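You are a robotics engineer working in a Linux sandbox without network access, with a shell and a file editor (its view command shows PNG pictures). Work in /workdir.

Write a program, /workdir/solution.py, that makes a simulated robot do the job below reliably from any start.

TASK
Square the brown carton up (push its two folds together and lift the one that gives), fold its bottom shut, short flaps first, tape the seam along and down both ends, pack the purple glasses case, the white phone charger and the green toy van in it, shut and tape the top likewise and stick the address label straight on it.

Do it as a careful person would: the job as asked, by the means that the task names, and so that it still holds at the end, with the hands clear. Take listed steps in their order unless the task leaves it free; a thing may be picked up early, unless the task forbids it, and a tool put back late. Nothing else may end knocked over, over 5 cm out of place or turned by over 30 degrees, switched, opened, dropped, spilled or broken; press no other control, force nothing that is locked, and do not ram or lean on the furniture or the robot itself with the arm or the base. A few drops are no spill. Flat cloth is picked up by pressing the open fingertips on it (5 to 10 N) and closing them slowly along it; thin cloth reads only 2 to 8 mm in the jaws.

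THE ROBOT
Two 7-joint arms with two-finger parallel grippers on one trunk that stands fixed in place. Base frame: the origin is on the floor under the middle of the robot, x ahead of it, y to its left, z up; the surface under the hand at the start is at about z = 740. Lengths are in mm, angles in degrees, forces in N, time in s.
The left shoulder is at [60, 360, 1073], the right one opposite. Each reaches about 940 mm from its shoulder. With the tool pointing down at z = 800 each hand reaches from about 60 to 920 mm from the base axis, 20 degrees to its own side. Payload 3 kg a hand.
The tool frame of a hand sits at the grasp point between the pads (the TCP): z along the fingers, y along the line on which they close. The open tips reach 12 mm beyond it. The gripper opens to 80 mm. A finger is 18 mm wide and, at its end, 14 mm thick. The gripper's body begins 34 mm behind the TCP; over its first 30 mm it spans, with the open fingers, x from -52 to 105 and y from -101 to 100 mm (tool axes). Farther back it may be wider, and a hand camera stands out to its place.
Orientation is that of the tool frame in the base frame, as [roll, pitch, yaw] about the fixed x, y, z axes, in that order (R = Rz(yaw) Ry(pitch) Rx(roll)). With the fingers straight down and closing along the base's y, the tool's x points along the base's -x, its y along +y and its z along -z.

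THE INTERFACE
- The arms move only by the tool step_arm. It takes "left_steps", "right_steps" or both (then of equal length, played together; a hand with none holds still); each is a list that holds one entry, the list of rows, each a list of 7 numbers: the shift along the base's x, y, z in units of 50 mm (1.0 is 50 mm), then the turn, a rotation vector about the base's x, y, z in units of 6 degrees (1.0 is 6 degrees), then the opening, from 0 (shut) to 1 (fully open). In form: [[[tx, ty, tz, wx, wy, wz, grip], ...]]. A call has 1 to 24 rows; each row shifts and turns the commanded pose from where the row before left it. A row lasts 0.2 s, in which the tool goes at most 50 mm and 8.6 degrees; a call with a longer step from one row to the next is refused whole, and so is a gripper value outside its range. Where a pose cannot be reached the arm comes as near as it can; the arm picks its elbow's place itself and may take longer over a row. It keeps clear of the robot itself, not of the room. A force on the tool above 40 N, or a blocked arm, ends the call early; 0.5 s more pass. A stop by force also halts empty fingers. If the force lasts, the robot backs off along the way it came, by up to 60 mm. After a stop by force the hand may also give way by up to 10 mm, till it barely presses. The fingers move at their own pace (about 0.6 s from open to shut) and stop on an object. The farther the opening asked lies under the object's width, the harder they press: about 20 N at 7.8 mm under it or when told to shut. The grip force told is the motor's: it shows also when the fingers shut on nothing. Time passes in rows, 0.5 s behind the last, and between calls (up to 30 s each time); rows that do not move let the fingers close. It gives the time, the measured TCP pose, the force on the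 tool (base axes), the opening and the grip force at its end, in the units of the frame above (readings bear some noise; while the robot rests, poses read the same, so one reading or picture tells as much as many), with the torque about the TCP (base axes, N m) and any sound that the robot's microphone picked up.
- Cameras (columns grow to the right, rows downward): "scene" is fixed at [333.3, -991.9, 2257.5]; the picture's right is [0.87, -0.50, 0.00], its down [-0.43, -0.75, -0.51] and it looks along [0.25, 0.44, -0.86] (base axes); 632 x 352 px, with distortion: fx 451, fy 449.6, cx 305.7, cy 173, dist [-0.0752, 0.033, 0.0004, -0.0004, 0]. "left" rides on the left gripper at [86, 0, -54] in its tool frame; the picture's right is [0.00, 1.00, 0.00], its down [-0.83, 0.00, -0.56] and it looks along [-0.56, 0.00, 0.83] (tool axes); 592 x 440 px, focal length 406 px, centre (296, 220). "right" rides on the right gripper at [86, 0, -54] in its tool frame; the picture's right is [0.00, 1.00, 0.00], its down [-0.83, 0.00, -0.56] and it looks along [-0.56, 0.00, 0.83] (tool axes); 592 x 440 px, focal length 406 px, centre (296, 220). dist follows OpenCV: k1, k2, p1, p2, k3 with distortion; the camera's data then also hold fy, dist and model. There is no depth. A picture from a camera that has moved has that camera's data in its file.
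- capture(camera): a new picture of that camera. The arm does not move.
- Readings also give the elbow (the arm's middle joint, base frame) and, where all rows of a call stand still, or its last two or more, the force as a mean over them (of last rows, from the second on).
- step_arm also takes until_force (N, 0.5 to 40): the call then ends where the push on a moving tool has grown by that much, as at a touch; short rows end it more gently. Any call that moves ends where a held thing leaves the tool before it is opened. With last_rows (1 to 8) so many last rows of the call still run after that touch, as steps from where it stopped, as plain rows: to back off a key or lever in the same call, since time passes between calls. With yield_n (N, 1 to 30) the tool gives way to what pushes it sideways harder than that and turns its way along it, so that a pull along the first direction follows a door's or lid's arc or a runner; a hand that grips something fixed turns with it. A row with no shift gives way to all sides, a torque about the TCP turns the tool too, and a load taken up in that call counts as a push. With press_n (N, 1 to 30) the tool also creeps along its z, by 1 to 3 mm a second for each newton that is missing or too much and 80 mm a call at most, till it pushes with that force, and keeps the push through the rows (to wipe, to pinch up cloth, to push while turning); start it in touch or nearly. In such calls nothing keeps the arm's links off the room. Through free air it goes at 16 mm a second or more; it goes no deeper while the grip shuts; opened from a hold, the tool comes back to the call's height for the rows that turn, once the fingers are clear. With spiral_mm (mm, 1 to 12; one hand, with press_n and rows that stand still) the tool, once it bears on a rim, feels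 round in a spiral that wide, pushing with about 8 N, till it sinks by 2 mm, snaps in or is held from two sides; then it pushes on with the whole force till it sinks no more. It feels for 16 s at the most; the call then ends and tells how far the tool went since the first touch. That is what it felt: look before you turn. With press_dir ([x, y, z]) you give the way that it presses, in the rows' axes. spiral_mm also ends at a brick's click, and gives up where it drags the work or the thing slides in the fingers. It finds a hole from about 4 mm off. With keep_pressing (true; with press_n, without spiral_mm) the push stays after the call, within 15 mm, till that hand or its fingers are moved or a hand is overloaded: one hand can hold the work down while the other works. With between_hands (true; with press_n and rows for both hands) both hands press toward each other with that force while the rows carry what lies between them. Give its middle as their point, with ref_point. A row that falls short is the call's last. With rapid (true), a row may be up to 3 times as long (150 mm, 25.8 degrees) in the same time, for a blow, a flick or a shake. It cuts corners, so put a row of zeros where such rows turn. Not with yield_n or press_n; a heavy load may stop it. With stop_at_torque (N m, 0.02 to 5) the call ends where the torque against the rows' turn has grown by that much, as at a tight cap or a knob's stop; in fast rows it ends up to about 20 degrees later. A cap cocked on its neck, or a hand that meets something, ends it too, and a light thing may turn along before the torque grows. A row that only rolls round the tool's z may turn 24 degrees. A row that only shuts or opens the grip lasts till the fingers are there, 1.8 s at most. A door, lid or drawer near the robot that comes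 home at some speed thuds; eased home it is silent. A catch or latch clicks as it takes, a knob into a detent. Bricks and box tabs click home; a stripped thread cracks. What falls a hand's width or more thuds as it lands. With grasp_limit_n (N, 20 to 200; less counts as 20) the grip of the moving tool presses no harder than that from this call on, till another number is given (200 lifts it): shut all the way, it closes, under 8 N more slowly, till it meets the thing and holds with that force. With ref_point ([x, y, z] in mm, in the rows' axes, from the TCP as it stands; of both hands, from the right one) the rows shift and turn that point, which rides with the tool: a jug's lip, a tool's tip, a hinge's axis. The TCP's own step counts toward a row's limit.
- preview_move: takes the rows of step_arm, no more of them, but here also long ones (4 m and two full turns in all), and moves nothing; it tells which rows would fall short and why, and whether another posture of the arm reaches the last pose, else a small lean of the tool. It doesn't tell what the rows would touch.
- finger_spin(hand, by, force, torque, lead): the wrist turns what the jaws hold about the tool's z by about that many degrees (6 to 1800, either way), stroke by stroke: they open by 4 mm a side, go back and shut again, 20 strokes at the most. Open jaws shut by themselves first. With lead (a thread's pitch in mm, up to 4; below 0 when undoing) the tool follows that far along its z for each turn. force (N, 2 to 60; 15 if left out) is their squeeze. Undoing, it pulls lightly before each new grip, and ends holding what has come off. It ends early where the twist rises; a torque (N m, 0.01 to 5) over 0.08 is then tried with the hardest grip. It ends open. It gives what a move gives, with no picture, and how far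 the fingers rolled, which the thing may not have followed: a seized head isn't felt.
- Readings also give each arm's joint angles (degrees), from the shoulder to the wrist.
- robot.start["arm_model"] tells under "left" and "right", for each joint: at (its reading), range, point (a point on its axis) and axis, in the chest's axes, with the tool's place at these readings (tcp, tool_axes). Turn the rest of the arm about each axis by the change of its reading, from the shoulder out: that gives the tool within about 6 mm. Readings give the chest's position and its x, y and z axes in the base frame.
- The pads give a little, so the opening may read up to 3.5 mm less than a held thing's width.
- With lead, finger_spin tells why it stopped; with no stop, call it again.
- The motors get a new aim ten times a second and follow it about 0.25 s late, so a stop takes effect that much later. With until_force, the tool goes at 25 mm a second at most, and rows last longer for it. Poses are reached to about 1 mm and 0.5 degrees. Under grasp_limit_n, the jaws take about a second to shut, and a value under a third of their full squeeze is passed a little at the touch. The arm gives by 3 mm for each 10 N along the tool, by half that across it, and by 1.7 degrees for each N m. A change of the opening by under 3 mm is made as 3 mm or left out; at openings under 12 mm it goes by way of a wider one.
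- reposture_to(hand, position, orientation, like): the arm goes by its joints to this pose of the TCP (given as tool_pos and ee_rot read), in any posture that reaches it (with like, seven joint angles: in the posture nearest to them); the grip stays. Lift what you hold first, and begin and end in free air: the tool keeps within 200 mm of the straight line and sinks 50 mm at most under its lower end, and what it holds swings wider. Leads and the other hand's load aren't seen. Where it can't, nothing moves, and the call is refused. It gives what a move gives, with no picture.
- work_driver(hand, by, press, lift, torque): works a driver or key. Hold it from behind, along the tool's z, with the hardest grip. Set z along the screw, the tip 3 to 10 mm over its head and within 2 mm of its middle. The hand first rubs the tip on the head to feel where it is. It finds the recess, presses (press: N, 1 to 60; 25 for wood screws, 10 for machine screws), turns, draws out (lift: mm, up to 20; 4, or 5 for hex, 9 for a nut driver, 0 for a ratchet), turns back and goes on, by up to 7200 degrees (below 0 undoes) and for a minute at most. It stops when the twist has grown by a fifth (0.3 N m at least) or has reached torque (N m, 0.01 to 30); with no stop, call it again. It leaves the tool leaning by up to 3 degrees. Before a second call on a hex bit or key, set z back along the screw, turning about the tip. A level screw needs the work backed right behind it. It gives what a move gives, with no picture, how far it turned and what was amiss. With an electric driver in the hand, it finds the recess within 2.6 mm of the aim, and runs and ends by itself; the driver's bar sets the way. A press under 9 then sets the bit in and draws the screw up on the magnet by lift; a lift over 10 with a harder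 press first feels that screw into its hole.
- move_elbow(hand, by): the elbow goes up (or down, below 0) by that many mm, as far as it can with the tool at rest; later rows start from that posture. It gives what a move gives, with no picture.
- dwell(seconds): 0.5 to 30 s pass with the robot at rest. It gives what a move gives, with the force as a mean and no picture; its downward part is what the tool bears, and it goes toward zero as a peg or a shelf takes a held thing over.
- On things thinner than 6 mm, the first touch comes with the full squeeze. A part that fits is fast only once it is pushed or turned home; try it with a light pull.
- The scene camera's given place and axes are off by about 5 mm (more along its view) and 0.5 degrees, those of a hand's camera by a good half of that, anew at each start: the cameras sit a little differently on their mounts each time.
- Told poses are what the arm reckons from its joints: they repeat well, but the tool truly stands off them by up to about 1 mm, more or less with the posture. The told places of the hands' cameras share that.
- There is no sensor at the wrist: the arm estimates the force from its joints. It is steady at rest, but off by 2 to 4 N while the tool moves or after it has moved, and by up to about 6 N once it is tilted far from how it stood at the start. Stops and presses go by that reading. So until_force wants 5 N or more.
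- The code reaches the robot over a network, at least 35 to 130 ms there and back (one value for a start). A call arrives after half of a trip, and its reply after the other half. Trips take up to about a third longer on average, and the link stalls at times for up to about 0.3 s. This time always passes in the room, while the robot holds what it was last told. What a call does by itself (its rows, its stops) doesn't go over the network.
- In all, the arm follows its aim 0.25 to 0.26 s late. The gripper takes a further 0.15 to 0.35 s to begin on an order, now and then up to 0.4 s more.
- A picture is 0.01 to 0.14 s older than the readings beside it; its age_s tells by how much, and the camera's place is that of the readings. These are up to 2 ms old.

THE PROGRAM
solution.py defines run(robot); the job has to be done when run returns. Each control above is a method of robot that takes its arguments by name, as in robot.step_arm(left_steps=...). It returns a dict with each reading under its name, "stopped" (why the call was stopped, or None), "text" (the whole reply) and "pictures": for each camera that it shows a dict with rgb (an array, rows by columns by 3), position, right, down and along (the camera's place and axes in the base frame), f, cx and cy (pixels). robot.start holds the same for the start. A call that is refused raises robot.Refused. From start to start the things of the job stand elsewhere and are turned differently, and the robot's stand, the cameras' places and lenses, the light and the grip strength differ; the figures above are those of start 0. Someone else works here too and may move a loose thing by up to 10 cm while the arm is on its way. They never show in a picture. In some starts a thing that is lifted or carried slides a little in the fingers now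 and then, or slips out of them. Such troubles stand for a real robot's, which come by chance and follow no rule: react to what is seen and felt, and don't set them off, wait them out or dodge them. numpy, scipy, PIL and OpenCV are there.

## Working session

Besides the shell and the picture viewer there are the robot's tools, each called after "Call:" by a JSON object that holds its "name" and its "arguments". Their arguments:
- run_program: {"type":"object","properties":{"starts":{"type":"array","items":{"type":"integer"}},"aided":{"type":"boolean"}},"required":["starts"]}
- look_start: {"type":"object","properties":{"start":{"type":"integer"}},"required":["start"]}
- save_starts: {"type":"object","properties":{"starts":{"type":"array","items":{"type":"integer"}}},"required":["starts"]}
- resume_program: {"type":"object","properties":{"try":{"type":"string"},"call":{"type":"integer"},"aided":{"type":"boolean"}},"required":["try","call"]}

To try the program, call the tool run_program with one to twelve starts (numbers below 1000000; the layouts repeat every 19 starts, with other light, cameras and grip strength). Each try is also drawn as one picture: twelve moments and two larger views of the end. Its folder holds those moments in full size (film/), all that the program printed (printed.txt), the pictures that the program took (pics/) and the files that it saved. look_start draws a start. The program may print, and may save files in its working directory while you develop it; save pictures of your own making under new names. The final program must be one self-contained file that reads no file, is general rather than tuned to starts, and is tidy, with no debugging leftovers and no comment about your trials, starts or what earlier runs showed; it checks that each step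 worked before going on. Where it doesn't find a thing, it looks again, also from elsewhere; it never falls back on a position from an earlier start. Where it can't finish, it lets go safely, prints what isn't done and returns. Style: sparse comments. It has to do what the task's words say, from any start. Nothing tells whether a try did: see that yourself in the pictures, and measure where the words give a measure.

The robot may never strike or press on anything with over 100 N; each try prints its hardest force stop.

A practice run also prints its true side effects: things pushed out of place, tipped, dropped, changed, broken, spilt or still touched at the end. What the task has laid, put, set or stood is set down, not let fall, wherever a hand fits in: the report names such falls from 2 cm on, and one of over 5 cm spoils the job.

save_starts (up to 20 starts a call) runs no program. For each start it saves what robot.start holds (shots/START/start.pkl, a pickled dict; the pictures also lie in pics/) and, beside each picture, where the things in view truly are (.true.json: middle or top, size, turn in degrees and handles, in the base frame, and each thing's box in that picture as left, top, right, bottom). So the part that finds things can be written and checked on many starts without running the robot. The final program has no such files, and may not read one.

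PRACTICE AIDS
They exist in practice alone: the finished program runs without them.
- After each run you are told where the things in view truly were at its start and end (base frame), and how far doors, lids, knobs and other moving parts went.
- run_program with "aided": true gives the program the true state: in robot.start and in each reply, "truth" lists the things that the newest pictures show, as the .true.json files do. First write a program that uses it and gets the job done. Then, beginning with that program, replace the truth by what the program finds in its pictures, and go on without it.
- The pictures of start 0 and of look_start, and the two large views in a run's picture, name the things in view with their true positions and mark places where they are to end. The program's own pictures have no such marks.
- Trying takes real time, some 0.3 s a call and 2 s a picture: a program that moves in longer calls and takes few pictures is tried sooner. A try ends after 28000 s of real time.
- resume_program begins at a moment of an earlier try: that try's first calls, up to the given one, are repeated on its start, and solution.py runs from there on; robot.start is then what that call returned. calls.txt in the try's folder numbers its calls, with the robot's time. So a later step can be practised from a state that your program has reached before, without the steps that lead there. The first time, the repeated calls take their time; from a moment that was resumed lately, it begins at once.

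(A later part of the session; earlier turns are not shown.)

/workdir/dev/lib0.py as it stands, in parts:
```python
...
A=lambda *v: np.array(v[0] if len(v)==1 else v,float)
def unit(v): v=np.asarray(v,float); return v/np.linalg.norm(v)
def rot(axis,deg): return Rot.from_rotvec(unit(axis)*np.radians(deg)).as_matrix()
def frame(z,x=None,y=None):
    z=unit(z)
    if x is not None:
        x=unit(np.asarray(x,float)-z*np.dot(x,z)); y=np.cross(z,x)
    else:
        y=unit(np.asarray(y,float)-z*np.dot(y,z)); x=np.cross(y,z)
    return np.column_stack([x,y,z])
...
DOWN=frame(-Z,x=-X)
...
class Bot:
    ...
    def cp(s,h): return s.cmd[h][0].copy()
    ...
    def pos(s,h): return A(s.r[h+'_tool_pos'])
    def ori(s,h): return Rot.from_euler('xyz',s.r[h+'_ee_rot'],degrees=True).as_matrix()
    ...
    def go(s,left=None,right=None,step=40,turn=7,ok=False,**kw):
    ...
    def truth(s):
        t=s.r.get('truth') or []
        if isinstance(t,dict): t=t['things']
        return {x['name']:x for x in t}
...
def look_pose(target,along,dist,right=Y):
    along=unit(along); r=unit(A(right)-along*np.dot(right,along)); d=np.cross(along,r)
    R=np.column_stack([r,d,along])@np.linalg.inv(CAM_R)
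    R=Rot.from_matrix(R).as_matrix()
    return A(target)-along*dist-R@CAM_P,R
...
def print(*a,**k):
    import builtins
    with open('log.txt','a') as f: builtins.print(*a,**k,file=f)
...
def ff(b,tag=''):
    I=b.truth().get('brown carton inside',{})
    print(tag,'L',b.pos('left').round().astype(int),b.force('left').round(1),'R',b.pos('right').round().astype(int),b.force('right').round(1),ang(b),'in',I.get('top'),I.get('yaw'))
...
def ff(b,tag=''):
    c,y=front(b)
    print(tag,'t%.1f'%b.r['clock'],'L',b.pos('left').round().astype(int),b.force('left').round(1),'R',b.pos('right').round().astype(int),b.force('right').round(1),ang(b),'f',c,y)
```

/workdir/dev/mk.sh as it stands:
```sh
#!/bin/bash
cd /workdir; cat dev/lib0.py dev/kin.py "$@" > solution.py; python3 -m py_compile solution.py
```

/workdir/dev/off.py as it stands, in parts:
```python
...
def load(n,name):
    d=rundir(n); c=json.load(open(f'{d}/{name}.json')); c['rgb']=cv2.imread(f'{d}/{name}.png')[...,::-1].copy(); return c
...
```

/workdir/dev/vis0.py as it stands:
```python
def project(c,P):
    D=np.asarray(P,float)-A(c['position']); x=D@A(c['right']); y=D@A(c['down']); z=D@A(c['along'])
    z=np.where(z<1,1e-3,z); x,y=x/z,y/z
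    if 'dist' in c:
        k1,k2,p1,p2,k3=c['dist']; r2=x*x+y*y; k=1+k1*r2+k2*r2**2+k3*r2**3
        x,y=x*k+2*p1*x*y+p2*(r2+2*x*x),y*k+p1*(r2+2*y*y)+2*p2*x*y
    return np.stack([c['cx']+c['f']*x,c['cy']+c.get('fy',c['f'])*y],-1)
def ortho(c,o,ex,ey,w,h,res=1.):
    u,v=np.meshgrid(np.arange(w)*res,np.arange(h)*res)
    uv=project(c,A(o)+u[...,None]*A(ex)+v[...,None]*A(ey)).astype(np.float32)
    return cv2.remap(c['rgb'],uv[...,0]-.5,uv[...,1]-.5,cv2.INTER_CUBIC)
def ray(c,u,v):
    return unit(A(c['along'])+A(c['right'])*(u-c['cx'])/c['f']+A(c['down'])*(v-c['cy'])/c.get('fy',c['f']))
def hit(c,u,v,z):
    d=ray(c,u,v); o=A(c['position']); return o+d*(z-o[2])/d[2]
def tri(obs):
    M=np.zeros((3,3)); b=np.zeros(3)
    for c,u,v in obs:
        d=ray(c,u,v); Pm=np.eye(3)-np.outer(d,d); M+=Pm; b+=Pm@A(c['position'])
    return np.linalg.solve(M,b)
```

View /workdir/pics/m.png

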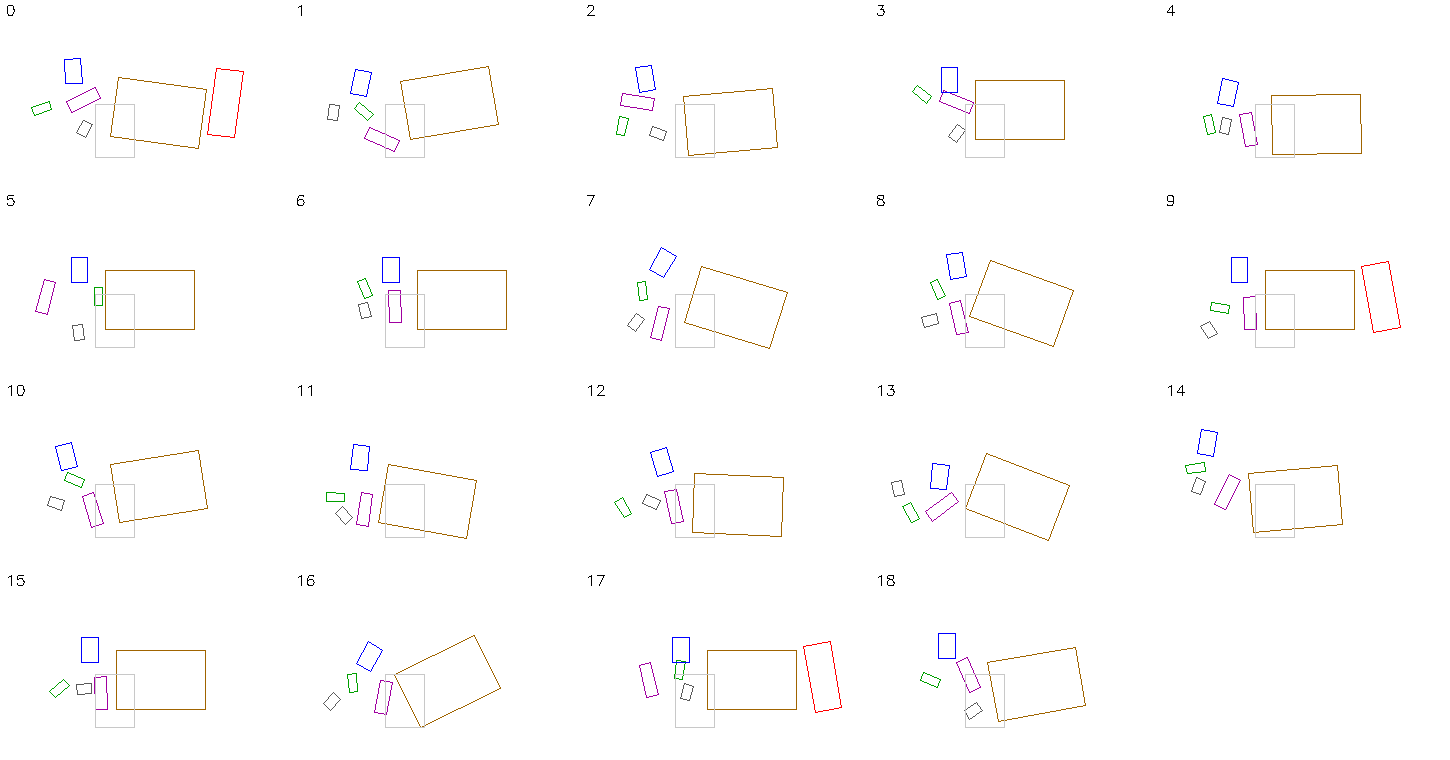

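```bash
cd /workdir
python3 - <<'E'
import cv2,numpy as np
rows=[]
for ns in ((0,1,2),(3,4,5),(6,7,8)):
    r=[]
    for n in ns:
        im=cv2.imread(f'/workdir/shots/{n}/pics/000_left.png')
        r.append(cv2.resize(np.hstack([im[290:,20:170],im[290:,430:580]]),None,fx=1.6,fy=1.6,interpolation=cv2.INTER_CUBIC))
    rows.append(np.hstack(r))
cv2.imwrite('/workdir/pics/m.png',np.vstack(rows))
E
```

```text
(no output)
```

View /workdir/pics/m.png

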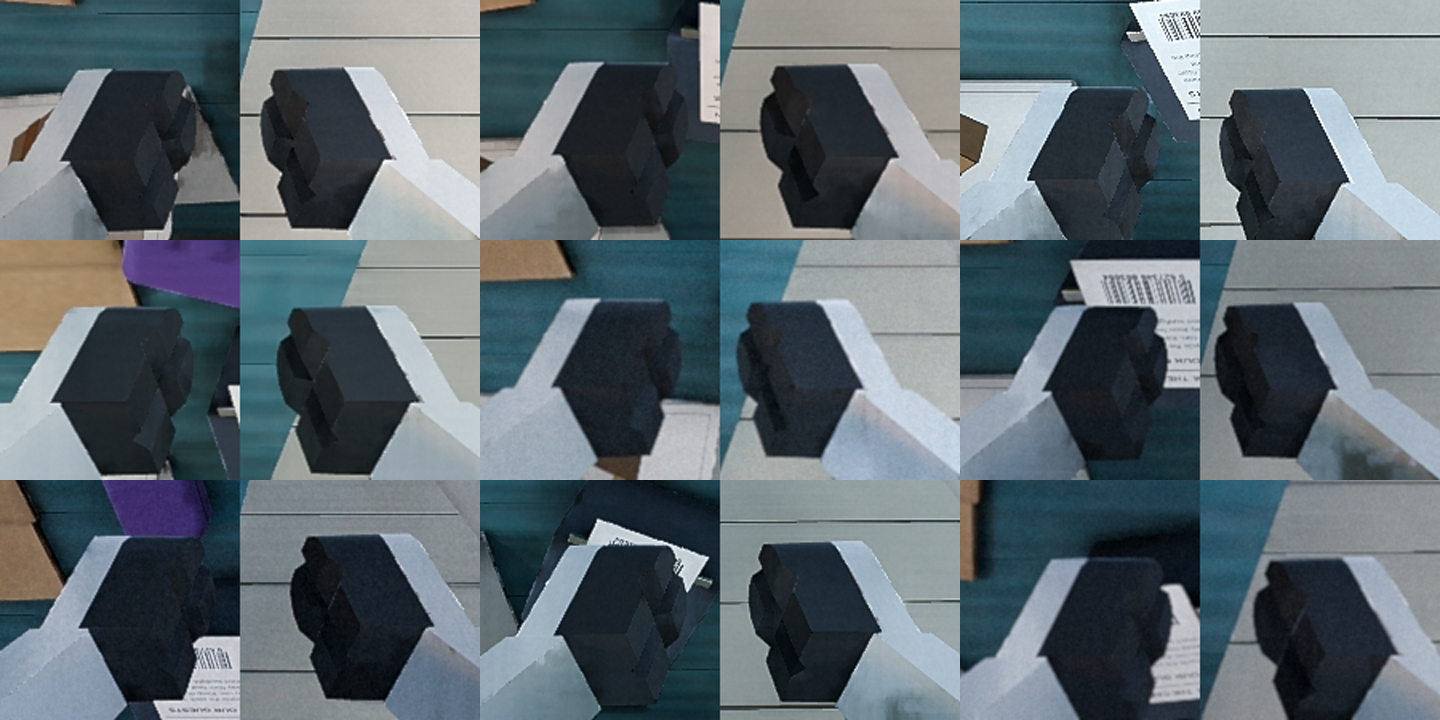

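```bash
cd /workdir; cat > dev/t_fing.py <<'E'
exec(open('dev/off.py').read())
def pic(n,h):
    S=pickle.load(open(f'/workdir/shots/{n}/start.pkl','rb')); return S,S['pictures'][h]
def sample(g,p): return cv2.remap(g,np.float32(p[...,0]-.5),np.float32(p[...,1]-.5),cv2.INTER_LINEAR,borderMode=cv2.BORDER_REPLICATE)
def chevron(g,p0,s):
    """apex of the white/black border; s=+1 left finger"""
    arms=[unit((s*.48,-.88)),unit((s*.46,.89))]
    d=np.mgrid[-30:31,-30:31].reshape(2,-1).T+p0
    sc=[]
    for a in arms:
        n=A(-a[1],a[0]); n*=np.sign(n[0])*s
        P=d[:,None]+np.arange(6,40,2.)[None,:,None]*a
        sc.append((sample(g,P-2*n)-sample(g,P+2*n)).mean(1))
    k=np.argmax(np.minimum(*sc)); p=d[k]; L=[]
    for a in arms:
        n=A(-a[1],a[0]); n*=np.sign(n[0])*s
        t=np.arange(10,36,1.); o=np.arange(-5,5.01,.25)
        v=sample(g,p+t[:,None,None]*a+o[None,:,None]*n).mean(0)
        w=np.maximum(0,-np.diff(v)); w=np.maximum(0,w-.3*w.max())
        L.append((n,n@p+w@(o[1:]-.125)/w.sum()))
    return np.linalg.solve([l[0] for l in L],[l[1] for l in L]),np.minimum(*sc)[k]
if __name__=='__main__':
  out=[]
  for n in range(19):
    for h in('left','right'):
        S,c=pic(n,h); R=Rot.from_euler('xyz',S[h+'_ee_rot'],degrees=True).as_matrix(); p=A(S[h+'_tool_pos'])
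        g=np.float32(c['rgb']).mean(2)
        a,sa=chevron(g,A(56,390),1); b,sb=chevron(g,A(536,390),-1)
        print(n,h[0],p,R.T@(A(c['position'])-p),np.round(R.T@A(c['along']),3).tolist(),round(c['f'],1),c['cx'],c['cy'],a,b,int(sa),int(sb),S[h+'_finger_gap'],'dist' in c)
        out.append([*a,*b])
  print(np.mean(out,0),np.std(out,0))
E
python3 dev/t_fing.py
```

```text
0 l [ 584.4  177.6 1084.1] [ 85.8  -0.9 -53.3] [-0.562, -0.001, 0.827] 406.1 296.0 220.0 [ 60.7 384.4] [523.2 383.5] 117 165 80.0 False
0 r [ 585.7 -347.2 1043.3] [ 85.4   0.  -53. ] [-0.562, -0.001, 0.827] 406.1 296.0 220.0 [ 42.  416.2] [560.3 415.3] 68 126 80.0 False
1 l [ 604.6  202.3 1041.6] [ 86.1  -0.8 -53. ] [-0.563, -0.001, 0.827] 406.1 296.0 220.0 [ 67.5 381.2] [539.2 383.1] 116 145 79.9 False
1 r [ 559.6 -312.5 1075.6] [ 84.9   0.  -52.6] [-0.562, -0.0, 0.827] 406.1 296.0 220.0 [ 74.1 379.1] [508.  379.8] 86 139 79.9 False
2 l [ 632.3  242.6 1053.8] [ 86.9  -0.5 -53.6] [-0.562, 0.001, 0.827] 406.1 296.0 220.0 [ 63.3 396.8] [521.9 398.2] 127 154 80.1 False
2 r [ 529.6 -315.1 1023.2] [ 86.2  -0.3 -53.5] [-0.563, -0.0, 0.826] 406.1 296.0 220.0 [ 83.1 395.9] [542.6 394.4] 136 156 80.1 False
3 l [ 540.7  148.8 1004.4] [ 86.1   0.8 -53.1] [-0.563, 0.0, 0.827] 406.1 296.0 220.0 [ 54.8 385.9] [539.3 385.7] 155 142 80.0 False
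3 r [ 543.9 -231.7 1007.8] [ 86.7   0.2 -53. ] [-0.563, 0.001, 0.827] 406.1 296.0 220.0 [ 65.2 391.7] [535.  391.9] 158 157 80.0 False
4 l [ 523.2  163.1 1022.2] [ 87.3  -0.  -53.3] [-0.562, 0.002, 0.827] 406.1 296.0 220.0 [ 67.1 376.8] [517.9 377.8] 141 140 79.9 False
4 r [ 519.7 -326.6 1009.9] [ 86.7  -0.7 -53.2] [-0.562, 0.002, 0.827] 406.1 296.0 220.0 [ 65.5 389. ] [518.7 389.3] 117 155 79.9 False
5 l [ 643.4  201.  1016.3] [ 86.4   1.  -52.8] [-0.563, 0.001, 0.826] 406.1 296.0 220.0 [ 73.3 379.7] [514.4 378.4] 94 112 80.1 False
5 r [ 481.9 -297.5 1020.5] [ 87.3  -0.1 -52.7] [-0.563, 0.001, 0.827] 406.1 296.0 220.0 [ 67.8 407.4] [536.8 410.1] 138 157 80.1 False
6 l [ 515.1  129.  1012.5] [ 85.3  -0.2 -53. ] [-0.562, -0.0, 0.827] 406.1 296.0 220.0 [ 71.6 376.7] [548.4 377.2] 137 107 80.1 False
6 r [ 471.8 -348.4 1057.4] [ 86.   1. -53.] [-0.562, -0.001, 0.827] 406.1 296.0 220.0 [ 51.  381.5] [530.3 379. ] 61 181 80.1 False
7 l [ 600.4  249.3 1056.9] [ 85.3  -0.4 -53.1] [-0.562, -0.001, 0.827] 406.1 296.0 220.0 [ 68.5 381.2] [529.  379.7] 110 144 80.0 False
7 r [ 446.7 -291.8 1008.1] [ 87.2   0.6 -52.2] [-0.562, -0.0, 0.827] 406.1 296.0 220.0 [ 51.2 377.5] [524.1 376.9] 117 146 80.0 False
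8 l [603.6 180.3 999.1] [ 86.2  -0.8 -52.9] [-0.563, 0.001, 0.827] 406.1 296.0 220.0 [ 70.2 393.9] [550.8 393.9] 127 102 79.9 False
8 r [ 493.  -244.5  985.7] [ 85.5   0.  -53.3] [-0.562, 0.0, 0.827] 406.1 296.0 220.0 [ 78.2 382.1] [532.2 384.3] 118 133 79.9 False
9 l [ 602.4  197.3 1003.6] [ 86.1   0.9 -53.2] [-0.564, -0.0, 0.826] 406.1 296.0 220.0 [ 63.1 370.8] [516.6 370.6] 162 164 80.0 False
9 r [ 585.8 -381.9 1041.1] [ 87.3   0.3 -52.9] [-0.564, -0.0, 0.826] 406.1 296.0 220.0 [ 36.  403.8] [537.5 403. ] 62 136 80.0 False
10 l [ 555.5  162.3 1080.7] [ 85.4  -0.5 -53.3] [-0.561, -0.001, 0.828] 406.1 296.0 220.0 [ 37.7 409. ] [531.3 410.2] 133 101 79.9 False
10 r [ 534.1 -275.8 1078.9] [ 85.5   0.4 -53. ] [-0.562, 0.0, 0.827] 406.1 296.0 220.0 [ 46.8 412.8] [562.6 414.2] 125 138 79.9 False
11 l [ 598.4  281.9 1018.8] [ 86.1   0.7 -52.9] [-0.563, 0.0, 0.826] 406.1 296.0 220.0 [ 39.5 391.7] [535.2 393.2] 110 142 80.1 False
11 r [ 469.7 -218.4  998.5] [ 87.    0.6 -52.9] [-0.564, -0.001, 0.826] 406.1 296.0 220.0 [ 62.6 410.8] [530.2 406.6] 126 133 80.1 False
12 l [ 579.9  117.3 1065.4] [ 86.1  -0.6 -53.6] [-0.562, 0.0, 0.827] 406.1 296.0 220.0 [ 50.5 408.6] [530.  406.6] 147 112 80.0 False
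12 r [ 575.9 -347.9 1061.2] [ 85.8   0.  -53.4] [-0.562, 0.0, 0.827] 406.1 296.0 220.0 [ 73.7 396.1] [535.4 395. ] 80 172 80.0 False
13 l [ 664.7  217.2 1045.6] [ 85.5  -0.2 -53.4] [-0.561, -0.002, 0.828] 406.1 296.0 220.0 [ 55.8 398.7] [551.6 400.5] 124 107 79.9 False
13 r [ 577.1 -221.4 1040.6] [ 85.6   0.6 -53.4] [-0.562, -0.001, 0.827] 406.1 296.0 220.0 [ 46.2 397.3] [522.  395.1] 128 144 79.9 False
14 l [ 477.4  246.  1087.1] [ 85.8  -1.  -53.1] [-0.562, -0.0, 0.827] 406.1 296.0 220.0 [ 41.9 402.4] [528.8 401.3] 128 139 79.9 False
14 r [ 485.4 -202.6 1080.8] [ 85.3  -0.  -52.8] [-0.562, 0.0, 0.828] 406.1 296.0 220.0 [ 46.9 395.5] [511.5 392.8] 162 161 79.9 False
15 l [ 633.8  115.5 1057.7] [ 85.3   0.2 -53.1] [-0.562, 0.001, 0.827] 406.1 296.0 220.0 [ 63.  407.8] [540.8 408.7] 155 106 80.1 False
15 r [ 499.8 -264.3 1069.8] [ 86.    1.1 -52.8] [-0.562, -0.0, 0.827] 406.1 296.0 220.0 [ 65.3 410.7] [543.5 409.7] 131 125 80.1 False
16 l [ 662.   133.4 1052.4] [ 85.8  -0.5 -53.3] [-0.562, 0.001, 0.827] 406.1 296.0 220.0 [ 49.3 395. ] [525.1 394.2] 146 144 79.9 False
16 r [ 486.9 -345.7 1054.7] [ 85.7   0.3 -53.5] [-0.563, 0.0, 0.827] 406.1 296.0 220.0 [ 68.1 396. ] [546.7 397.8] 69 146 79.9 False
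17 l [ 422.2  573.1 1013.6] [ 87.   -0.4 -53. ] [-0.563, 0.001, 0.827] 406.1 296.0 220.0 [ 68.2 390.2] [534.9 392. ] 152 134 80.1 False
17 r [ 510.2 -434.9 1019.9] [ 85.9  -1.1 -52.9] [-0.562, -0.0, 0.827] 406.1 296.0 220.0 [ 72.9 365.4] [513.4 364.2] 89 159 80.1 False
18 l [607.7 136.6 995.1] [ 86.5   1.  -53.3] [-0.563, 0.001, 0.826] 406.1 296.0 220.0 [ 48.2 397.5] [515.9 398.2] 128 102 79.9 False
18 r [ 552.9 -332.9 1002.4] [ 87.1   0.1 -53.4] [-0.563, -0.0, 0.826] 406.1 296.0 220.0 [ 61.1 397.9] [537.2 399.8] 103 139 79.9 False
[ 59.8 393.  532.2 393. ] [12.1 12.5 13.  12.5]
```

```bash
cd /workdir; cat > dev/e3.py <<'E'
def run(robot):
    b=Bot(robot); T=dict(b.truth())
    def cap(h,n):
        b.cap(h,n); T.update(b.truth())
        c=json.load(open(n+'.json')); c['truth']=b.truth(); c['tool']=[b.pos(h).tolist(),b.ori(h).tolist()]; json.dump(c,open(n+'.json','w'))
    try:
        b.go(left=[look_pose((720,110,750),(.3,0,-1),420)],right=[look_pose((720,-300,750),(.3,0,-1),420)])
        cap('left','L1'); cap('right','R1')
        b.go(right=[look_pose((740,-600,750),(.4,0,-1),380)]); cap('right','R2')
        g=T['red tape gun']; G=rot(Z,g['yaw'])
        b.go(right=[(A(g['centre'])+G@A(-10,-18,130),G@DOWN)],ok=True); cap('right','R3')
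        for k,n in(('purple glasses case','I0'),('white phone charger','I1'),('green toy van','I2')):
            t=T[k]; y=t['yaw']+(90 if k[0]=='w' else 0); y=(y+90)%180-90
            b.go(left=[(A(t['centre'])+130*Z,rot(Z,y)@DOWN)],ok=True); cap('left',n)
        t=T['address label']
        b.go(left=[look_pose(t['centre'],(.6,0,-1),230)],ok=True); cap('left','L2')
        w=T['brown carton left wall']; ax=A(w['axis']); u=A(-ax[1],ax[0],0); c=A(w['pivot'])+35*u; c[2]=752
        R=frame(-Z,y=-u)
        b.go(right=[(c+150*Z,R),(c+25*Z,)]); cap('right','R4'); ff(b,'a')
        b.go(right=[(c-5*Z,)],until_force=8); ff(b,'touch'); c=b.cp('right')
        b.go(right=[(c-3*Z,)]); ff(b,'press'); c=b.cp('right'); print(b.truth().get('brown carton left wall'))
        b.go(right=[(c+A(-30,10,0),)],step=8); ff(b,'drag'); cap('right','R5'); print(b.truth().get('brown carton left wall'))
        b.go(right=[(None,rot(Z,10 if ax[1]>0 else -10)@R)],turn=2); ff(b,'turn'); cap('right','R6');print(b.truth().get('brown carton left wall'))
        b.go(right=[(b.cp('right')+60*Z,)])
    except Halt: pass
E
dev/mk.sh dev/e3.py; nproc; free -g
```

```text
2
               total        used        free      shared  buff/cache   available
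Mem:               3           0           3           0           0           3
Swap:              0           0           0
```

Call:
{"name": "run_program", "arguments": {"starts": [19,22,26,32,33,35], "aided": true}}

```text
start 19: the program ran to its end; ended at 27 s after 24 calls; force stops 0; side effects: none; picture: runs/035_start19/film.png
truly, at the start (base frame, mm): brown carton middle [734.0, -226.0, 742.0], turned -98.0 degrees; purple glasses case middle [782.0, 37.0, 758.0], turned 115.0 degrees; brown carton inside top [690.0, -219.0, 828.0], turned -98.0 degrees; white phone charger middle [649.0, 32.0, 754.0], turned 61.0 degrees; green toy van middle [744.0, 227.0, 759.0], turned 109.0 degrees; address label middle [915.0, 84.0, 815.0], turned -87.0 degrees; brown carton back bottom flap middle [617.0, -380.0, 752.0], turned to 0.0 degrees (shut 90.0, open 0.0); brown carton front bottom flap middle [641.0, -212.0, 742.0], turned to 0.0 degrees (shut 90.0, open 0.0); brown carton left bottom flap middle [650.0, -178.0, 749.0], turned to 0.0 degrees (shut 90.0, open 0.0); brown carton back wall middle [709.0, -394.0, 752.0], turned to 178.0 degrees (shut 90.0, open 0.0); brown carton left wall middle [739.0, -191.0, 749.0], turned to 2.0 degrees (shut 90.0, open 0.0); brown carton back top flap middle [802.0, -407.0, 752.0], turned to 0.0 degrees (shut 90.0, open 0.0); brown carton front top flap middle [827.0, -239.0, 742.0], turned to 0.0 degrees (shut 90.0, open 0.0); brown carton left top flap middle [828.0, -204.0, 749.0], turned to 0.0 degrees (shut 90.0, open 0.0)
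truly, at the end (base frame, mm): brown carton middle [710.0, -217.0, 742.0], turned -98.0 degrees; purple glasses case middle [782.0, 37.0, 758.0], turned 115.0 degrees; green toy van middle [744.0, 227.0, 759.0], turned 109.0 degrees; address label middle [915.0, 84.0, 815.0], turned -87.0 degrees; brown carton back wall middle [686.0, -385.0, 752.0], turned to 178.0 degrees (shut 90.0, open 0.0); brown carton left wall middle [715.0, -183.0, 749.0], turned to 2.0 degrees (shut 90.0, open 0.0); brown carton back bottom flap middle [593.0, -372.0, 752.0], turned to 0.0 degrees (shut 90.0, open 0.0); brown carton front bottom flap middle [617.0, -204.0, 742.0], turned to 0.0 degrees (shut 90.0, open 0.0); brown carton back top flap middle [779.0, -399.0, 752.0], turned to 0.0 degrees (shut 90.0, open 0.0); brown carton front top flap middle [803.0, -231.0, 742.0], turned to 0.0 degrees (shut 90.0, open 0.0); brown carton left bottom flap middle [626.0, -170.0, 749.0], turned to 0.0 degrees (shut 90.0, open 0.0); brown carton left top flap middle [804.0, -195.0, 749.0], turned to 0.0 degrees (shut 90.0, open 0.0); label feeder middle [941.0, 85.0, 777.0], turned -87.0 degrees; red tape gun middle [768.0, -618.0, 769.0], turned -8.0 degrees; carton leaflet middle [1105.0, -259.0, 873.0], turned -85.0 degrees
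truly, parts that move: brown carton back bottom flap turns from 90 (shut) to 0 (open) degrees: 0 at the start, 0 to 0 on the way, 0 at the end; brown carton front bottom flap turns from 90 (shut) to 0 (open) degrees: 0 at the start, 0 to 0 on the way, 0 at the end; brown carton left bottom flap turns from 90 (shut) to 0 (open) degrees: 0 at the start, 0 to 0 on the way, 0 at the end; brown carton back wall turns from 90 (shut) to 0 (open) degrees: 178 at the start, 178 to 178 on the way, 178 at the end; brown carton left wall turns from 90 (shut) to 0 (open) degrees: 2 at the start, 2 to 2 on the way, 2 at the end; brown carton back top flap turns from 90 (shut) to 0 (open) degrees: 0 at the start, 0 to 0 on the way, 0 at the end; brown carton front top flap turns from 90 (shut) to 0 (open) degrees: 0 at the start, 0 to 0 on the way, 0 at the end; brown carton left top flap turns from 90 (shut) to 0 (open) degrees: 0 at the start, 0 to 0 on the way, 0 at the end

start 22: the program ran to its end; ended at 29 s after 24 calls; force stops 0; side effects: none; picture: runs/035_start22/film.png
truly, at the start (base frame, mm): brown carton middle [735.0, -185.0, 742.0], turned -90.0 degrees; purple glasses case middle [772.0, 22.0, 758.0], turned 69.0 degrees; brown carton inside top [690.0, -185.0, 828.0], turned -90.0 degrees; white phone charger middle [627.0, 19.0, 754.0], turned -128.0 degrees; green toy van middle [809.0, 180.0, 759.0], turned 50.0 degrees; address label middle [875.0, 55.0, 815.0], turned -90.0 degrees; brown carton back bottom flap middle [641.0, -355.0, 752.0], turned to 0.0 degrees (shut 90.0, open 0.0); brown carton front bottom flap middle [641.0, -185.0, 742.0], turned to 0.0 degrees (shut 90.0, open 0.0); brown carton left bottom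 flap middle [645.0, -150.0, 749.0], turned to 0.0 degrees (shut 90.0, open 0.0); brown carton right bottom flap middle [645.0, -390.0, 745.0], turned to -0.0 degrees (shut 90.0, open 0.0); brown carton back wall middle [735.0, -355.0, 752.0], turned to 178.0 degrees (shut 90.0, open 0.0); brown carton left wall middle [735.0, -150.0, 749.0], turned to 2.0 degrees (shut 90.0, open 0.0)
truly, at the end (base frame, mm): brown carton middle [714.0, -178.0, 742.0], turned -93.0 degrees; purple glasses case middle [772.0, 22.0, 758.0], turned 69.0 degrees; green toy van middle [809.0, 180.0, 759.0], turned 50.0 degrees; address label middle [875.0, 55.0, 815.0], turned -90.0 degrees; brown carton back wall middle [705.0, -348.0, 752.0], turned to 178.0 degrees (shut 90.0, open 0.0); brown carton left wall middle [716.0, -143.0, 749.0], turned to 2.0 degrees (shut 90.0, open 0.0); brown carton back bottom flap middle [611.0, -342.0, 752.0], turned to 0.0 degrees (shut 90.0, open 0.0); brown carton front bottom flap middle [621.0, -173.0, 742.0], turned to 0.0 degrees (shut 90.0, open 0.0); brown carton back top flap middle [798.0, -353.0, 752.0], turned to 0.0 degrees (shut 90.0, open 0.0); brown carton front top flap middle [808.0, -183.0, 742.0], turned to 0.0 degrees (shut 90.0, open 0.0); brown carton left bottom flap middle [626.0, -138.0, 749.0], turned to 0.0 degrees (shut 90.0, open 0.0); brown carton left top flap middle [806.0, -148.0, 749.0], turned to 0.0 degrees (shut 90.0, open 0.0); brown carton right bottom flap middle [613.0, -378.0, 745.0], turned to -0.0 degrees (shut 90.0, open 0.0); label feeder middle [901.0, 55.0, 777.0], turned -90.0 degrees; red tape gun middle [749.0, -596.0, 769.0], turned 10.0 degrees; carton leaflet middle [1119.0, -310.0, 873.0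], turned -90.0 degrees
truly, parts that move: brown carton back bottom flap turns from 90 (shut) to 0 (open) degrees: 0 at the start, 0 to 0 on the way, 0 at the end; brown carton front bottom flap turns from 90 (shut) to 0 (open) degrees: 0 at the start, 0 to 0 on the way, 0 at the end; brown carton left bottom flap turns from 90 (shut) to 0 (open) degrees: 0 at the start, 0 to 0 on the way, 0 at the end; brown carton right bottom flap turns from 90 (shut) to 0 (open) degrees: -0 at the start, -0 to -0 on the way, -0 at the end; brown carton back wall turns from 90 (shut) to 0 (open) degrees: 178 at the start, 178 to 178 on the way, 178 at the end; brown carton left wall turns from 90 (shut) to 0 (open) degrees: 2 at the start, 2 to 2 on the way, 2 at the end; brown carton back top flap turns from 90 (shut) to 0 (open) degrees: 0 at the start, 0 to 0 on the way, 0 at the end; brown carton front top flap turns from 90 (shut) to 0 (open) degrees: 0 at the start, 0 to 0 on the way, 0 at the end

start 26: the program ran to its end; ended at 23 s after 24 calls; force stops 0; side effects: none; picture: runs/035_start26/film.png
truly, at the start (base frame, mm): brown carton middle [725.0, -216.0, 742.0], turned -107.0 degrees; purple glasses case middle [629.0, 53.0, 758.0], turned 166.0 degrees; brown carton inside top [682.0, -204.0, 828.0], turned -107.0 degrees; white phone charger middle [634.0, 162.0, 754.0], turned -127.0 degrees; green toy van middle [776.0, 132.0, 759.0], turned 6.0 degrees; address label middle [907.0, 39.0, 815.0], turned -121.0 degrees; brown carton back bottom flap middle [586.0, -352.0, 752.0], turned to 0.0 degrees (shut 90.0, open 0.0); brown carton back wall middle [676.0, -379.0, 752.0], turned to 178.0 degrees (shut 90.0, open 0.0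); brown carton front bottom flap middle [635.0, -189.0, 742.0], turned to 0.0 degrees (shut 90.0, open 0.0); brown carton left bottom flap middle [649.0, -157.0, 749.0], turned to 0.0 degrees (shut 90.0, open 0.0); brown carton right bottom flap middle [580.0, -387.0, 745.0], turned to -0.0 degrees (shut 90.0, open 0.0); brown carton left wall middle [735.0, -183.0, 749.0], turned to 2.0 degrees (shut 90.0, open 0.0); brown carton right wall middle [666.0, -413.0, 745.0], turned to 2.0 degrees (shut 90.0, open 0.0); brown carton back top flap middle [766.0, -406.0, 752.0], turned to 0.0 degrees (shut 90.0, open 0.0); brown carton front top flap middle [815.0, -244.0, 742.0], turned to 0.0 degrees (shut 90.0, open 0.0); brown carton left top flap middle [821.0, -209.0, 749.0], turned to 0.0 degrees (shut 90.0, open 0.0)
truly, at the end (base frame, mm): brown carton middle [706.0, -210.0, 742.0], turned -108.0 degrees; purple glasses case middle [629.0, 53.0, 758.0], turned 166.0 degrees; brown carton inside top [663.0, -197.0, 828.0], turned -108.0 degrees; white phone charger middle [634.0, 162.0, 754.0], turned -127.0 degrees; green toy van middle [776.0, 132.0, 759.0], turned 6.0 degrees; address label middle [907.0, 39.0, 815.0], turned -121.0 degrees; brown carton back wall middle [655.0, -372.0, 752.0], turned to 178.0 degrees (shut 90.0, open 0.0); brown carton back bottom flap middle [565.0, -344.0, 752.0], turned to 0.0 degrees (shut 90.0, open 0.0); brown carton left wall middle [717.0, -177.0, 749.0], turned to 2.0 degrees (shut 90.0, open 0.0); brown carton right wall middle [644.0, -406.0, 745.0], turned to 2.0 degrees (shut 90.0, open 0.0); brown carton front bottom flap middle [616.0, -182.0, 742.0], turned to 0.0 degrees (shut 90.0, open 0.0); brown carton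 back top flap middle [744.0, -400.0, 752.0], turned to 0.0 degrees (shut 90.0, open 0.0); brown carton front top flap middle [795.0, -238.0, 742.0], turned to 0.0 degrees (shut 90.0, open 0.0); brown carton left bottom flap middle [631.0, -149.0, 749.0], turned to 0.0 degrees (shut 90.0, open 0.0); brown carton right bottom flap middle [558.0, -378.0, 745.0], turned to -0.0 degrees (shut 90.0, open 0.0); brown carton left top flap middle [802.0, -204.0, 749.0], turned to 0.0 degrees (shut 90.0, open 0.0)
truly, parts that move: brown carton back bottom flap turns from 90 (shut) to 0 (open) degrees: 0 at the start, 0 to 0 on the way, 0 at the end; brown carton back wall turns from 90 (shut) to 0 (open) degrees: 178 at the start, 178 to 178 on the way, 178 at the end; brown carton front bottom flap turns from 90 (shut) to 0 (open) degrees: 0 at the start, 0 to 0 on the way, 0 at the end; brown carton left bottom flap turns from 90 (shut) to 0 (open) degrees: 0 at the start, 0 to 0 on the way, 0 at the end; brown carton right bottom flap turns from 90 (shut) to 0 (open) degrees: -0 at the start, -0 to -0 on the way, -0 at the end; brown carton left wall turns from 90 (shut) to 0 (open) degrees: 2 at the start, 2 to 2 on the way, 2 at the end; brown carton right wall turns from 90 (shut) to 0 (open) degrees: 2 at the start, 2 to 2 on the way, 2 at the end; brown carton back top flap turns from 90 (shut) to 0 (open) degrees: 0 at the start, 0 to 0 on the way, 0 at the end

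start 32: the program ran to its end; ended at 24 s after 24 calls; force stops 0; side effects: none; picture: runs/035_start32/film.png
truly, at the start (base frame, mm): brown carton middle [735.0, -180.0, 742.0], turned -111.0 degrees; purple glasses case middle [659.0, 89.0, 758.0], turned 126.0 degrees; brown carton inside top [693.0, -164.0, 828.0], turned -111.0 degrees; white phone charger middle [743.0, 290.0, 754.0], turned -79.0 degrees; green toy van middle [632.0, 232.0, 759.0], turned -151.0 degrees; address label middle [797.0, 100.0, 815.0], turned -96.0 degrees; brown carton back bottom flap middle [587.0, -305.0, 752.0], turned to 0.0 degrees (shut 90.0, open 0.0); brown carton right bottom flap middle [578.0, -340.0, 745.0], turned to -0.0 degrees (shut 90.0, open 0.0); brown carton back wall middle [675.0, -338.0, 752.0], turned to 178.0 degrees (shut 90.0, open 0.0); brown carton front bottom flap middle [647.0, -146.0, 742.0], turned to 0.0 degrees (shut 90.0, open 0.0); brown carton right wall middle [662.0, -371.0, 745.0], turned to 2.0 degrees (shut 90.0, open 0.0); brown carton left bottom flap middle [663.0, -115.0, 749.0], turned to 0.0 degrees (shut 90.0, open 0.0); brown carton left wall middle [747.0, -147.0, 749.0], turned to 2.0 degrees (shut 90.0, open 0.0); brown carton back top flap middle [762.0, -372.0, 752.0], turned to 0.0 degrees (shut 90.0, open 0.0); brown carton right top flap middle [746.0, -403.0, 745.0], turned to -0.0 degrees (shut 90.0, open 0.0)
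truly, at the end (base frame, mm): brown carton middle [710.0, -171.0, 742.0], turned -110.0 degrees; purple glasses case middle [659.0, 89.0, 758.0], turned 126.0 degrees; white phone charger middle [743.0, 290.0, 754.0], turned -79.0 degrees; address label middle [797.0, 100.0, 815.0], turned -96.0 degrees; brown carton back wall middle [652.0, -330.0, 752.0], turned to 178.0 degrees (shut 90.0, open 0.0); brown carton back bottom flap middle [564.0, -298.0, 752.0], turned to 0.0 degrees (shut 90.0, open 0.0); brown carton left wall middle [722.0, -138.0, 749.0], turned to 2.0 degrees (shut 90.0, open 0.0); brown carton right wall middle [640.0, -364.0, 745.0], turned to 2.0 degrees (shut 90.0, open 0.0); brown carton front bottom flap middle [622.0, -139.0, 742.0], turned to 0.0 degrees (shut 90.0, open 0.0); brown carton back top flap middle [740.0, -363.0, 752.0], turned to 0.0 degrees (shut 90.0, open 0.0); brown carton front top flap middle [799.0, -203.0, 742.0], turned to 0.0 degrees (shut 90.0, open 0.0); brown carton left bottom flap middle [638.0, -107.0, 749.0], turned to 0.0 degrees (shut 90.0, open 0.0); brown carton right bottom flap middle [556.0, -333.0, 745.0], turned to -0.0 degrees (shut 90.0, open 0.0); brown carton left top flap middle [807.0, -169.0, 749.0], turned to 0.0 degrees (shut 90.0, open 0.0); brown carton right top flap middle [725.0, -394.0, 745.0], turned to -0.0 degrees (shut 90.0, open 0.0); label feeder middle [823.0, 98.0, 777.0], turned -96.0 degrees
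truly, parts that move: brown carton back bottom flap turns from 90 (shut) to 0 (open) degrees: 0 at the start, 0 to 0 on the way, 0 at the end; brown carton right bottom flap turns from 90 (shut) to 0 (open) degrees: -0 at the start, -0 to -0 on the way, -0 at the end; brown carton back wall turns from 90 (shut) to 0 (open) degrees: 178 at the start, 178 to 178 on the way, 178 at the end; brown carton front bottom flap turns from 90 (shut) to 0 (open) degrees: 0 at the start, 0 to 0 on the way, 0 at the end; brown carton right wall turns from 90 (shut) to 0 (open) degrees: 2 at the start, 2 to 2 on the way, 2 at the end; brown carton left bottom flap turns from 90 (shut) to 0 (open) degrees: 0 at the start, 0 to 0 on the way, 0 at the end; brown carton left wall turns from 90 (shut) to 0 (open) degrees: 2 at the start, 2 to 2 on the way, 2 at the end; brown carton back top flap turns from 90 (shut) to 0 (open) degrees: 0 at the start, 0 to 0 on the way, 0 at the end

start 33: the program ran to its end; ended at 24 s after 24 calls; force stops 0; side effects: none; picture: runs/035_start33/film.png
truly, at the start (base frame, mm): brown carton middle [687.0, -119.0, 742.0], turned -85.0 degrees; purple glasses case middle [726.0, 109.0, 758.0], turned -27.0 degrees; brown carton inside top [642.0, -123.0, 828.0], turned -85.0 degrees; white phone charger middle [753.0, 244.0, 754.0], turned -110.0 degrees; green toy van middle [836.0, 256.0, 759.0], turned 99.0 degrees; address label middle [952.0, 202.0, 815.0], turned -100.0 degrees; brown carton left bottom flap middle [594.0, -91.0, 749.0], turned to 0.0 degrees (shut 90.0, open 0.0); brown carton front bottom flap middle [593.0, -127.0, 742.0], turned to 0.0 degrees (shut 90.0, open 0.0); brown carton back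 bottom flap middle [607.0, -296.0, 752.0], turned to 0.0 degrees (shut 90.0, open 0.0); brown carton left wall middle [684.0, -84.0, 749.0], turned to 2.0 degrees (shut 90.0, open 0.0); brown carton back wall middle [701.0, -288.0, 752.0], turned to 178.0 degrees (shut 90.0, open 0.0); brown carton left top flap middle [773.0, -76.0, 749.0], turned to 0.0 degrees (shut 90.0, open 0.0); brown carton front top flap middle [780.0, -111.0, 742.0], turned to 0.0 degrees (shut 90.0, open 0.0); brown carton back top flap middle [794.0, -280.0, 752.0], turned to 0.0 degrees (shut 90.0, open 0.0)
truly, at the end (base frame, mm): brown carton middle [667.0, -110.0, 742.0], turned -88.0 degrees; purple glasses case middle [726.0, 109.0, 758.0], turned -27.0 degrees; white phone charger middle [753.0, 244.0, 754.0], turned -110.0 degrees; green toy van middle [836.0, 256.0, 759.0], turned 99.0 degrees; address label middle [952.0, 202.0, 815.0], turned -100.0 degrees; brown carton back wall middle [672.0, -280.0, 752.0], turned to 178.0 degrees (shut 90.0, open 0.0); brown carton left wall middle [666.0, -75.0, 749.0], turned to 2.0 degrees (shut 90.0, open 0.0); brown carton back bottom flap middle [578.0, -283.0, 752.0], turned to 0.0 degrees (shut 90.0, open 0.0); brown carton front bottom flap middle [573.0, -113.0, 742.0], turned to 0.0 degrees (shut 90.0, open 0.0); brown carton back top flap middle [766.0, -277.0, 752.0], turned to 0.0 degrees (shut 90.0, open 0.0); brown carton front top flap middle [761.0, -108.0, 742.0], turned to 0.0 degrees (shut 90.0, open 0.0); brown carton left bottom flap middle [576.0, -78.0, 749.0], turned to 0.0 degrees (shut 90.0, open 0.0); brown carton left top flap middle [756.0, -73.0, 749.0], turned to 0.0 degrees (shut 90.0, open 0.0);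 label feeder middle [977.0, 197.0, 777.0], turned -100.0 degrees; red tape gun middle [884.0, -493.0, 769.0], turned 5.0 degrees; carton leaflet middle [1082.0, -170.0, 873.0], turned -79.0 degrees
truly, parts that move: brown carton left bottom flap turns from 90 (shut) to 0 (open) degrees: 0 at the start, 0 to 0 on the way, 0 at the end; brown carton front bottom flap turns from 90 (shut) to 0 (open) degrees: 0 at the start, 0 to 0 on the way, 0 at the end; brown carton back bottom flap turns from 90 (shut) to 0 (open) degrees: 0 at the start, 0 to 0 on the way, 0 at the end; brown carton left wall turns from 90 (shut) to 0 (open) degrees: 2 at the start, 2 to 2 on the way, 2 at the end; brown carton back wall turns from 90 (shut) to 0 (open) degrees: 178 at the start, 178 to 178 on the way, 178 at the end; brown carton left top flap turns from 90 (shut) to 0 (open) degrees: 0 at the start, 0 to 0 on the way, 0 at the end; brown carton front top flap turns from 90 (shut) to 0 (open) degrees: 0 at the start, 0 to 0 on the way, 0 at the end; brown carton back top flap turns from 90 (shut) to 0 (open) degrees: 0 at the start, 0 to 0 on the way, 0 at the end

start 35: the program ran to its end; ended at 26 s after 24 calls; force stops 0; side effects: none; picture: runs/035_start35/film.png
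truly, at the start (base frame, mm): brown carton middle [693.0, -227.0, 742.0], turned -64.0 degrees; purple glasses case middle [657.0, -10.0, 758.0], turned -11.0 degrees; brown carton inside top [653.0, -246.0, 828.0], turned -64.0 degrees; white phone charger middle [638.0, 228.0, 754.0], turned 46.0 degrees; green toy van middle [722.0, 131.0, 759.0], turned 4.0 degrees; address label middle [843.0, 53.0, 815.0], turned -120.0 degrees; brown carton left bottom flap middle [597.0, -235.0, 749.0], turned to 0.0 degrees (shut 90.0, open 0.0); brown carton front bottom flap middle [609.0, -268.0, 742.0], turned to 0.0 degrees (shut 90.0, open 0.0); brown carton back bottom flap middle [684.0, -421.0, 752.0], turned to 0.0 degrees (shut 90.0, open 0.0); brown carton left wall middle [677.0, -195.0, 749.0], turned to 2.0 degrees (shut 90.0, open 0.0); brown carton back wall middle [768.0, -379.0, 752.0], turned to 178.0 degrees (shut 90.0, open 0.0); brown carton left top flap middle [758.0, -156.0, 749.0], turned to 0.0 degrees (shut 90.0, open 0.0); brown carton front top flap middle [777.0, -185.0, 742.0], turned to 0.0 degrees (shut 90.0, open 0.0)
truly, at the end (base frame, mm): brown carton middle [668.0, -220.0, 742.0], turned -64.0 degrees; purple glasses case middle [657.0, -10.0, 758.0], turned -11.0 degrees; brown carton inside top [628.0, -239.0, 828.0], turned -64.0 degrees; green toy van middle [722.0, 131.0, 759.0], turned 4.0 degrees; address label middle [843.0, 53.0, 815.0], turned -120.0 degrees; brown carton back wall middle [743.0, -373.0, 752.0], turned to 178.0 degrees (shut 90.0, open 0.0); brown carton left wall middle [653.0, -188.0, 749.0], turned to 2.0 degrees (shut 90.0, open 0.0); brown carton front bottom flap middle [584.0, -261.0, 742.0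], turned to 0.0 degrees (shut 90.0, open 0.0); brown carton back bottom flap middle [658.0, -414.0, 752.0], turned to 0.0 degrees (shut 90.0, open 0.0); brown carton front top flap middle [753.0, -179.0, 742.0], turned to 0.0 degrees (shut 90.0, open 0.0); brown carton back top flap middle [827.0, -332.0, 752.0], turned to 0.0 degrees (shut 90.0, open 0.0); brown carton left bottom flap middle [572.0, -228.0, 749.0], turned to 0.0 degrees (shut 90.0, open 0.0); brown carton left top flap middle [734.0, -149.0, 749.0], turned to 0.0 degrees (shut 90.0, open 0.0); label feeder middle [866.0, 40.0, 777.0], turned -120.0 degrees; carton leaflet middle [1043.0, -416.0, 873.0], turned -94.0 degrees; red tape gun middle [762.0, -644.0, 769.0], turned -1.0 degrees
truly, parts that move: brown carton left bottom flap turns from 90 (shut) to 0 (open) degrees: 0 at the start, 0 to 0 on the way, 0 at the end; brown carton front bottom flap turns from 90 (shut) to 0 (open) degrees: 0 at the start, 0 to 0 on the way, 0 at the end; brown carton back bottom flap turns from 90 (shut) to 0 (open) degrees: 0 at the start, 0 to 0 on the way, 0 at the end; brown carton left wall turns from 90 (shut) to 0 (open) degrees: 2 at the start, 2 to 2 on the way, 2 at the end; brown carton back wall turns from 90 (shut) to 0 (open) degrees: 178 at the start, 178 to 178 on the way, 178 at the end; brown carton left top flap turns from 90 (shut) to 0 (open) degrees: 0 at the start, 0 to 0 on the way, 0 at the end; brown carton front top flap turns from 90 (shut) to 0 (open) degrees: 0 at the start, 0 to 0 on the way, 0 at the end; brown carton back top flap turns from 90 (shut) to 0 (open) degrees: 0 at the start, 0 to 0 on the way, 0 at the end
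```

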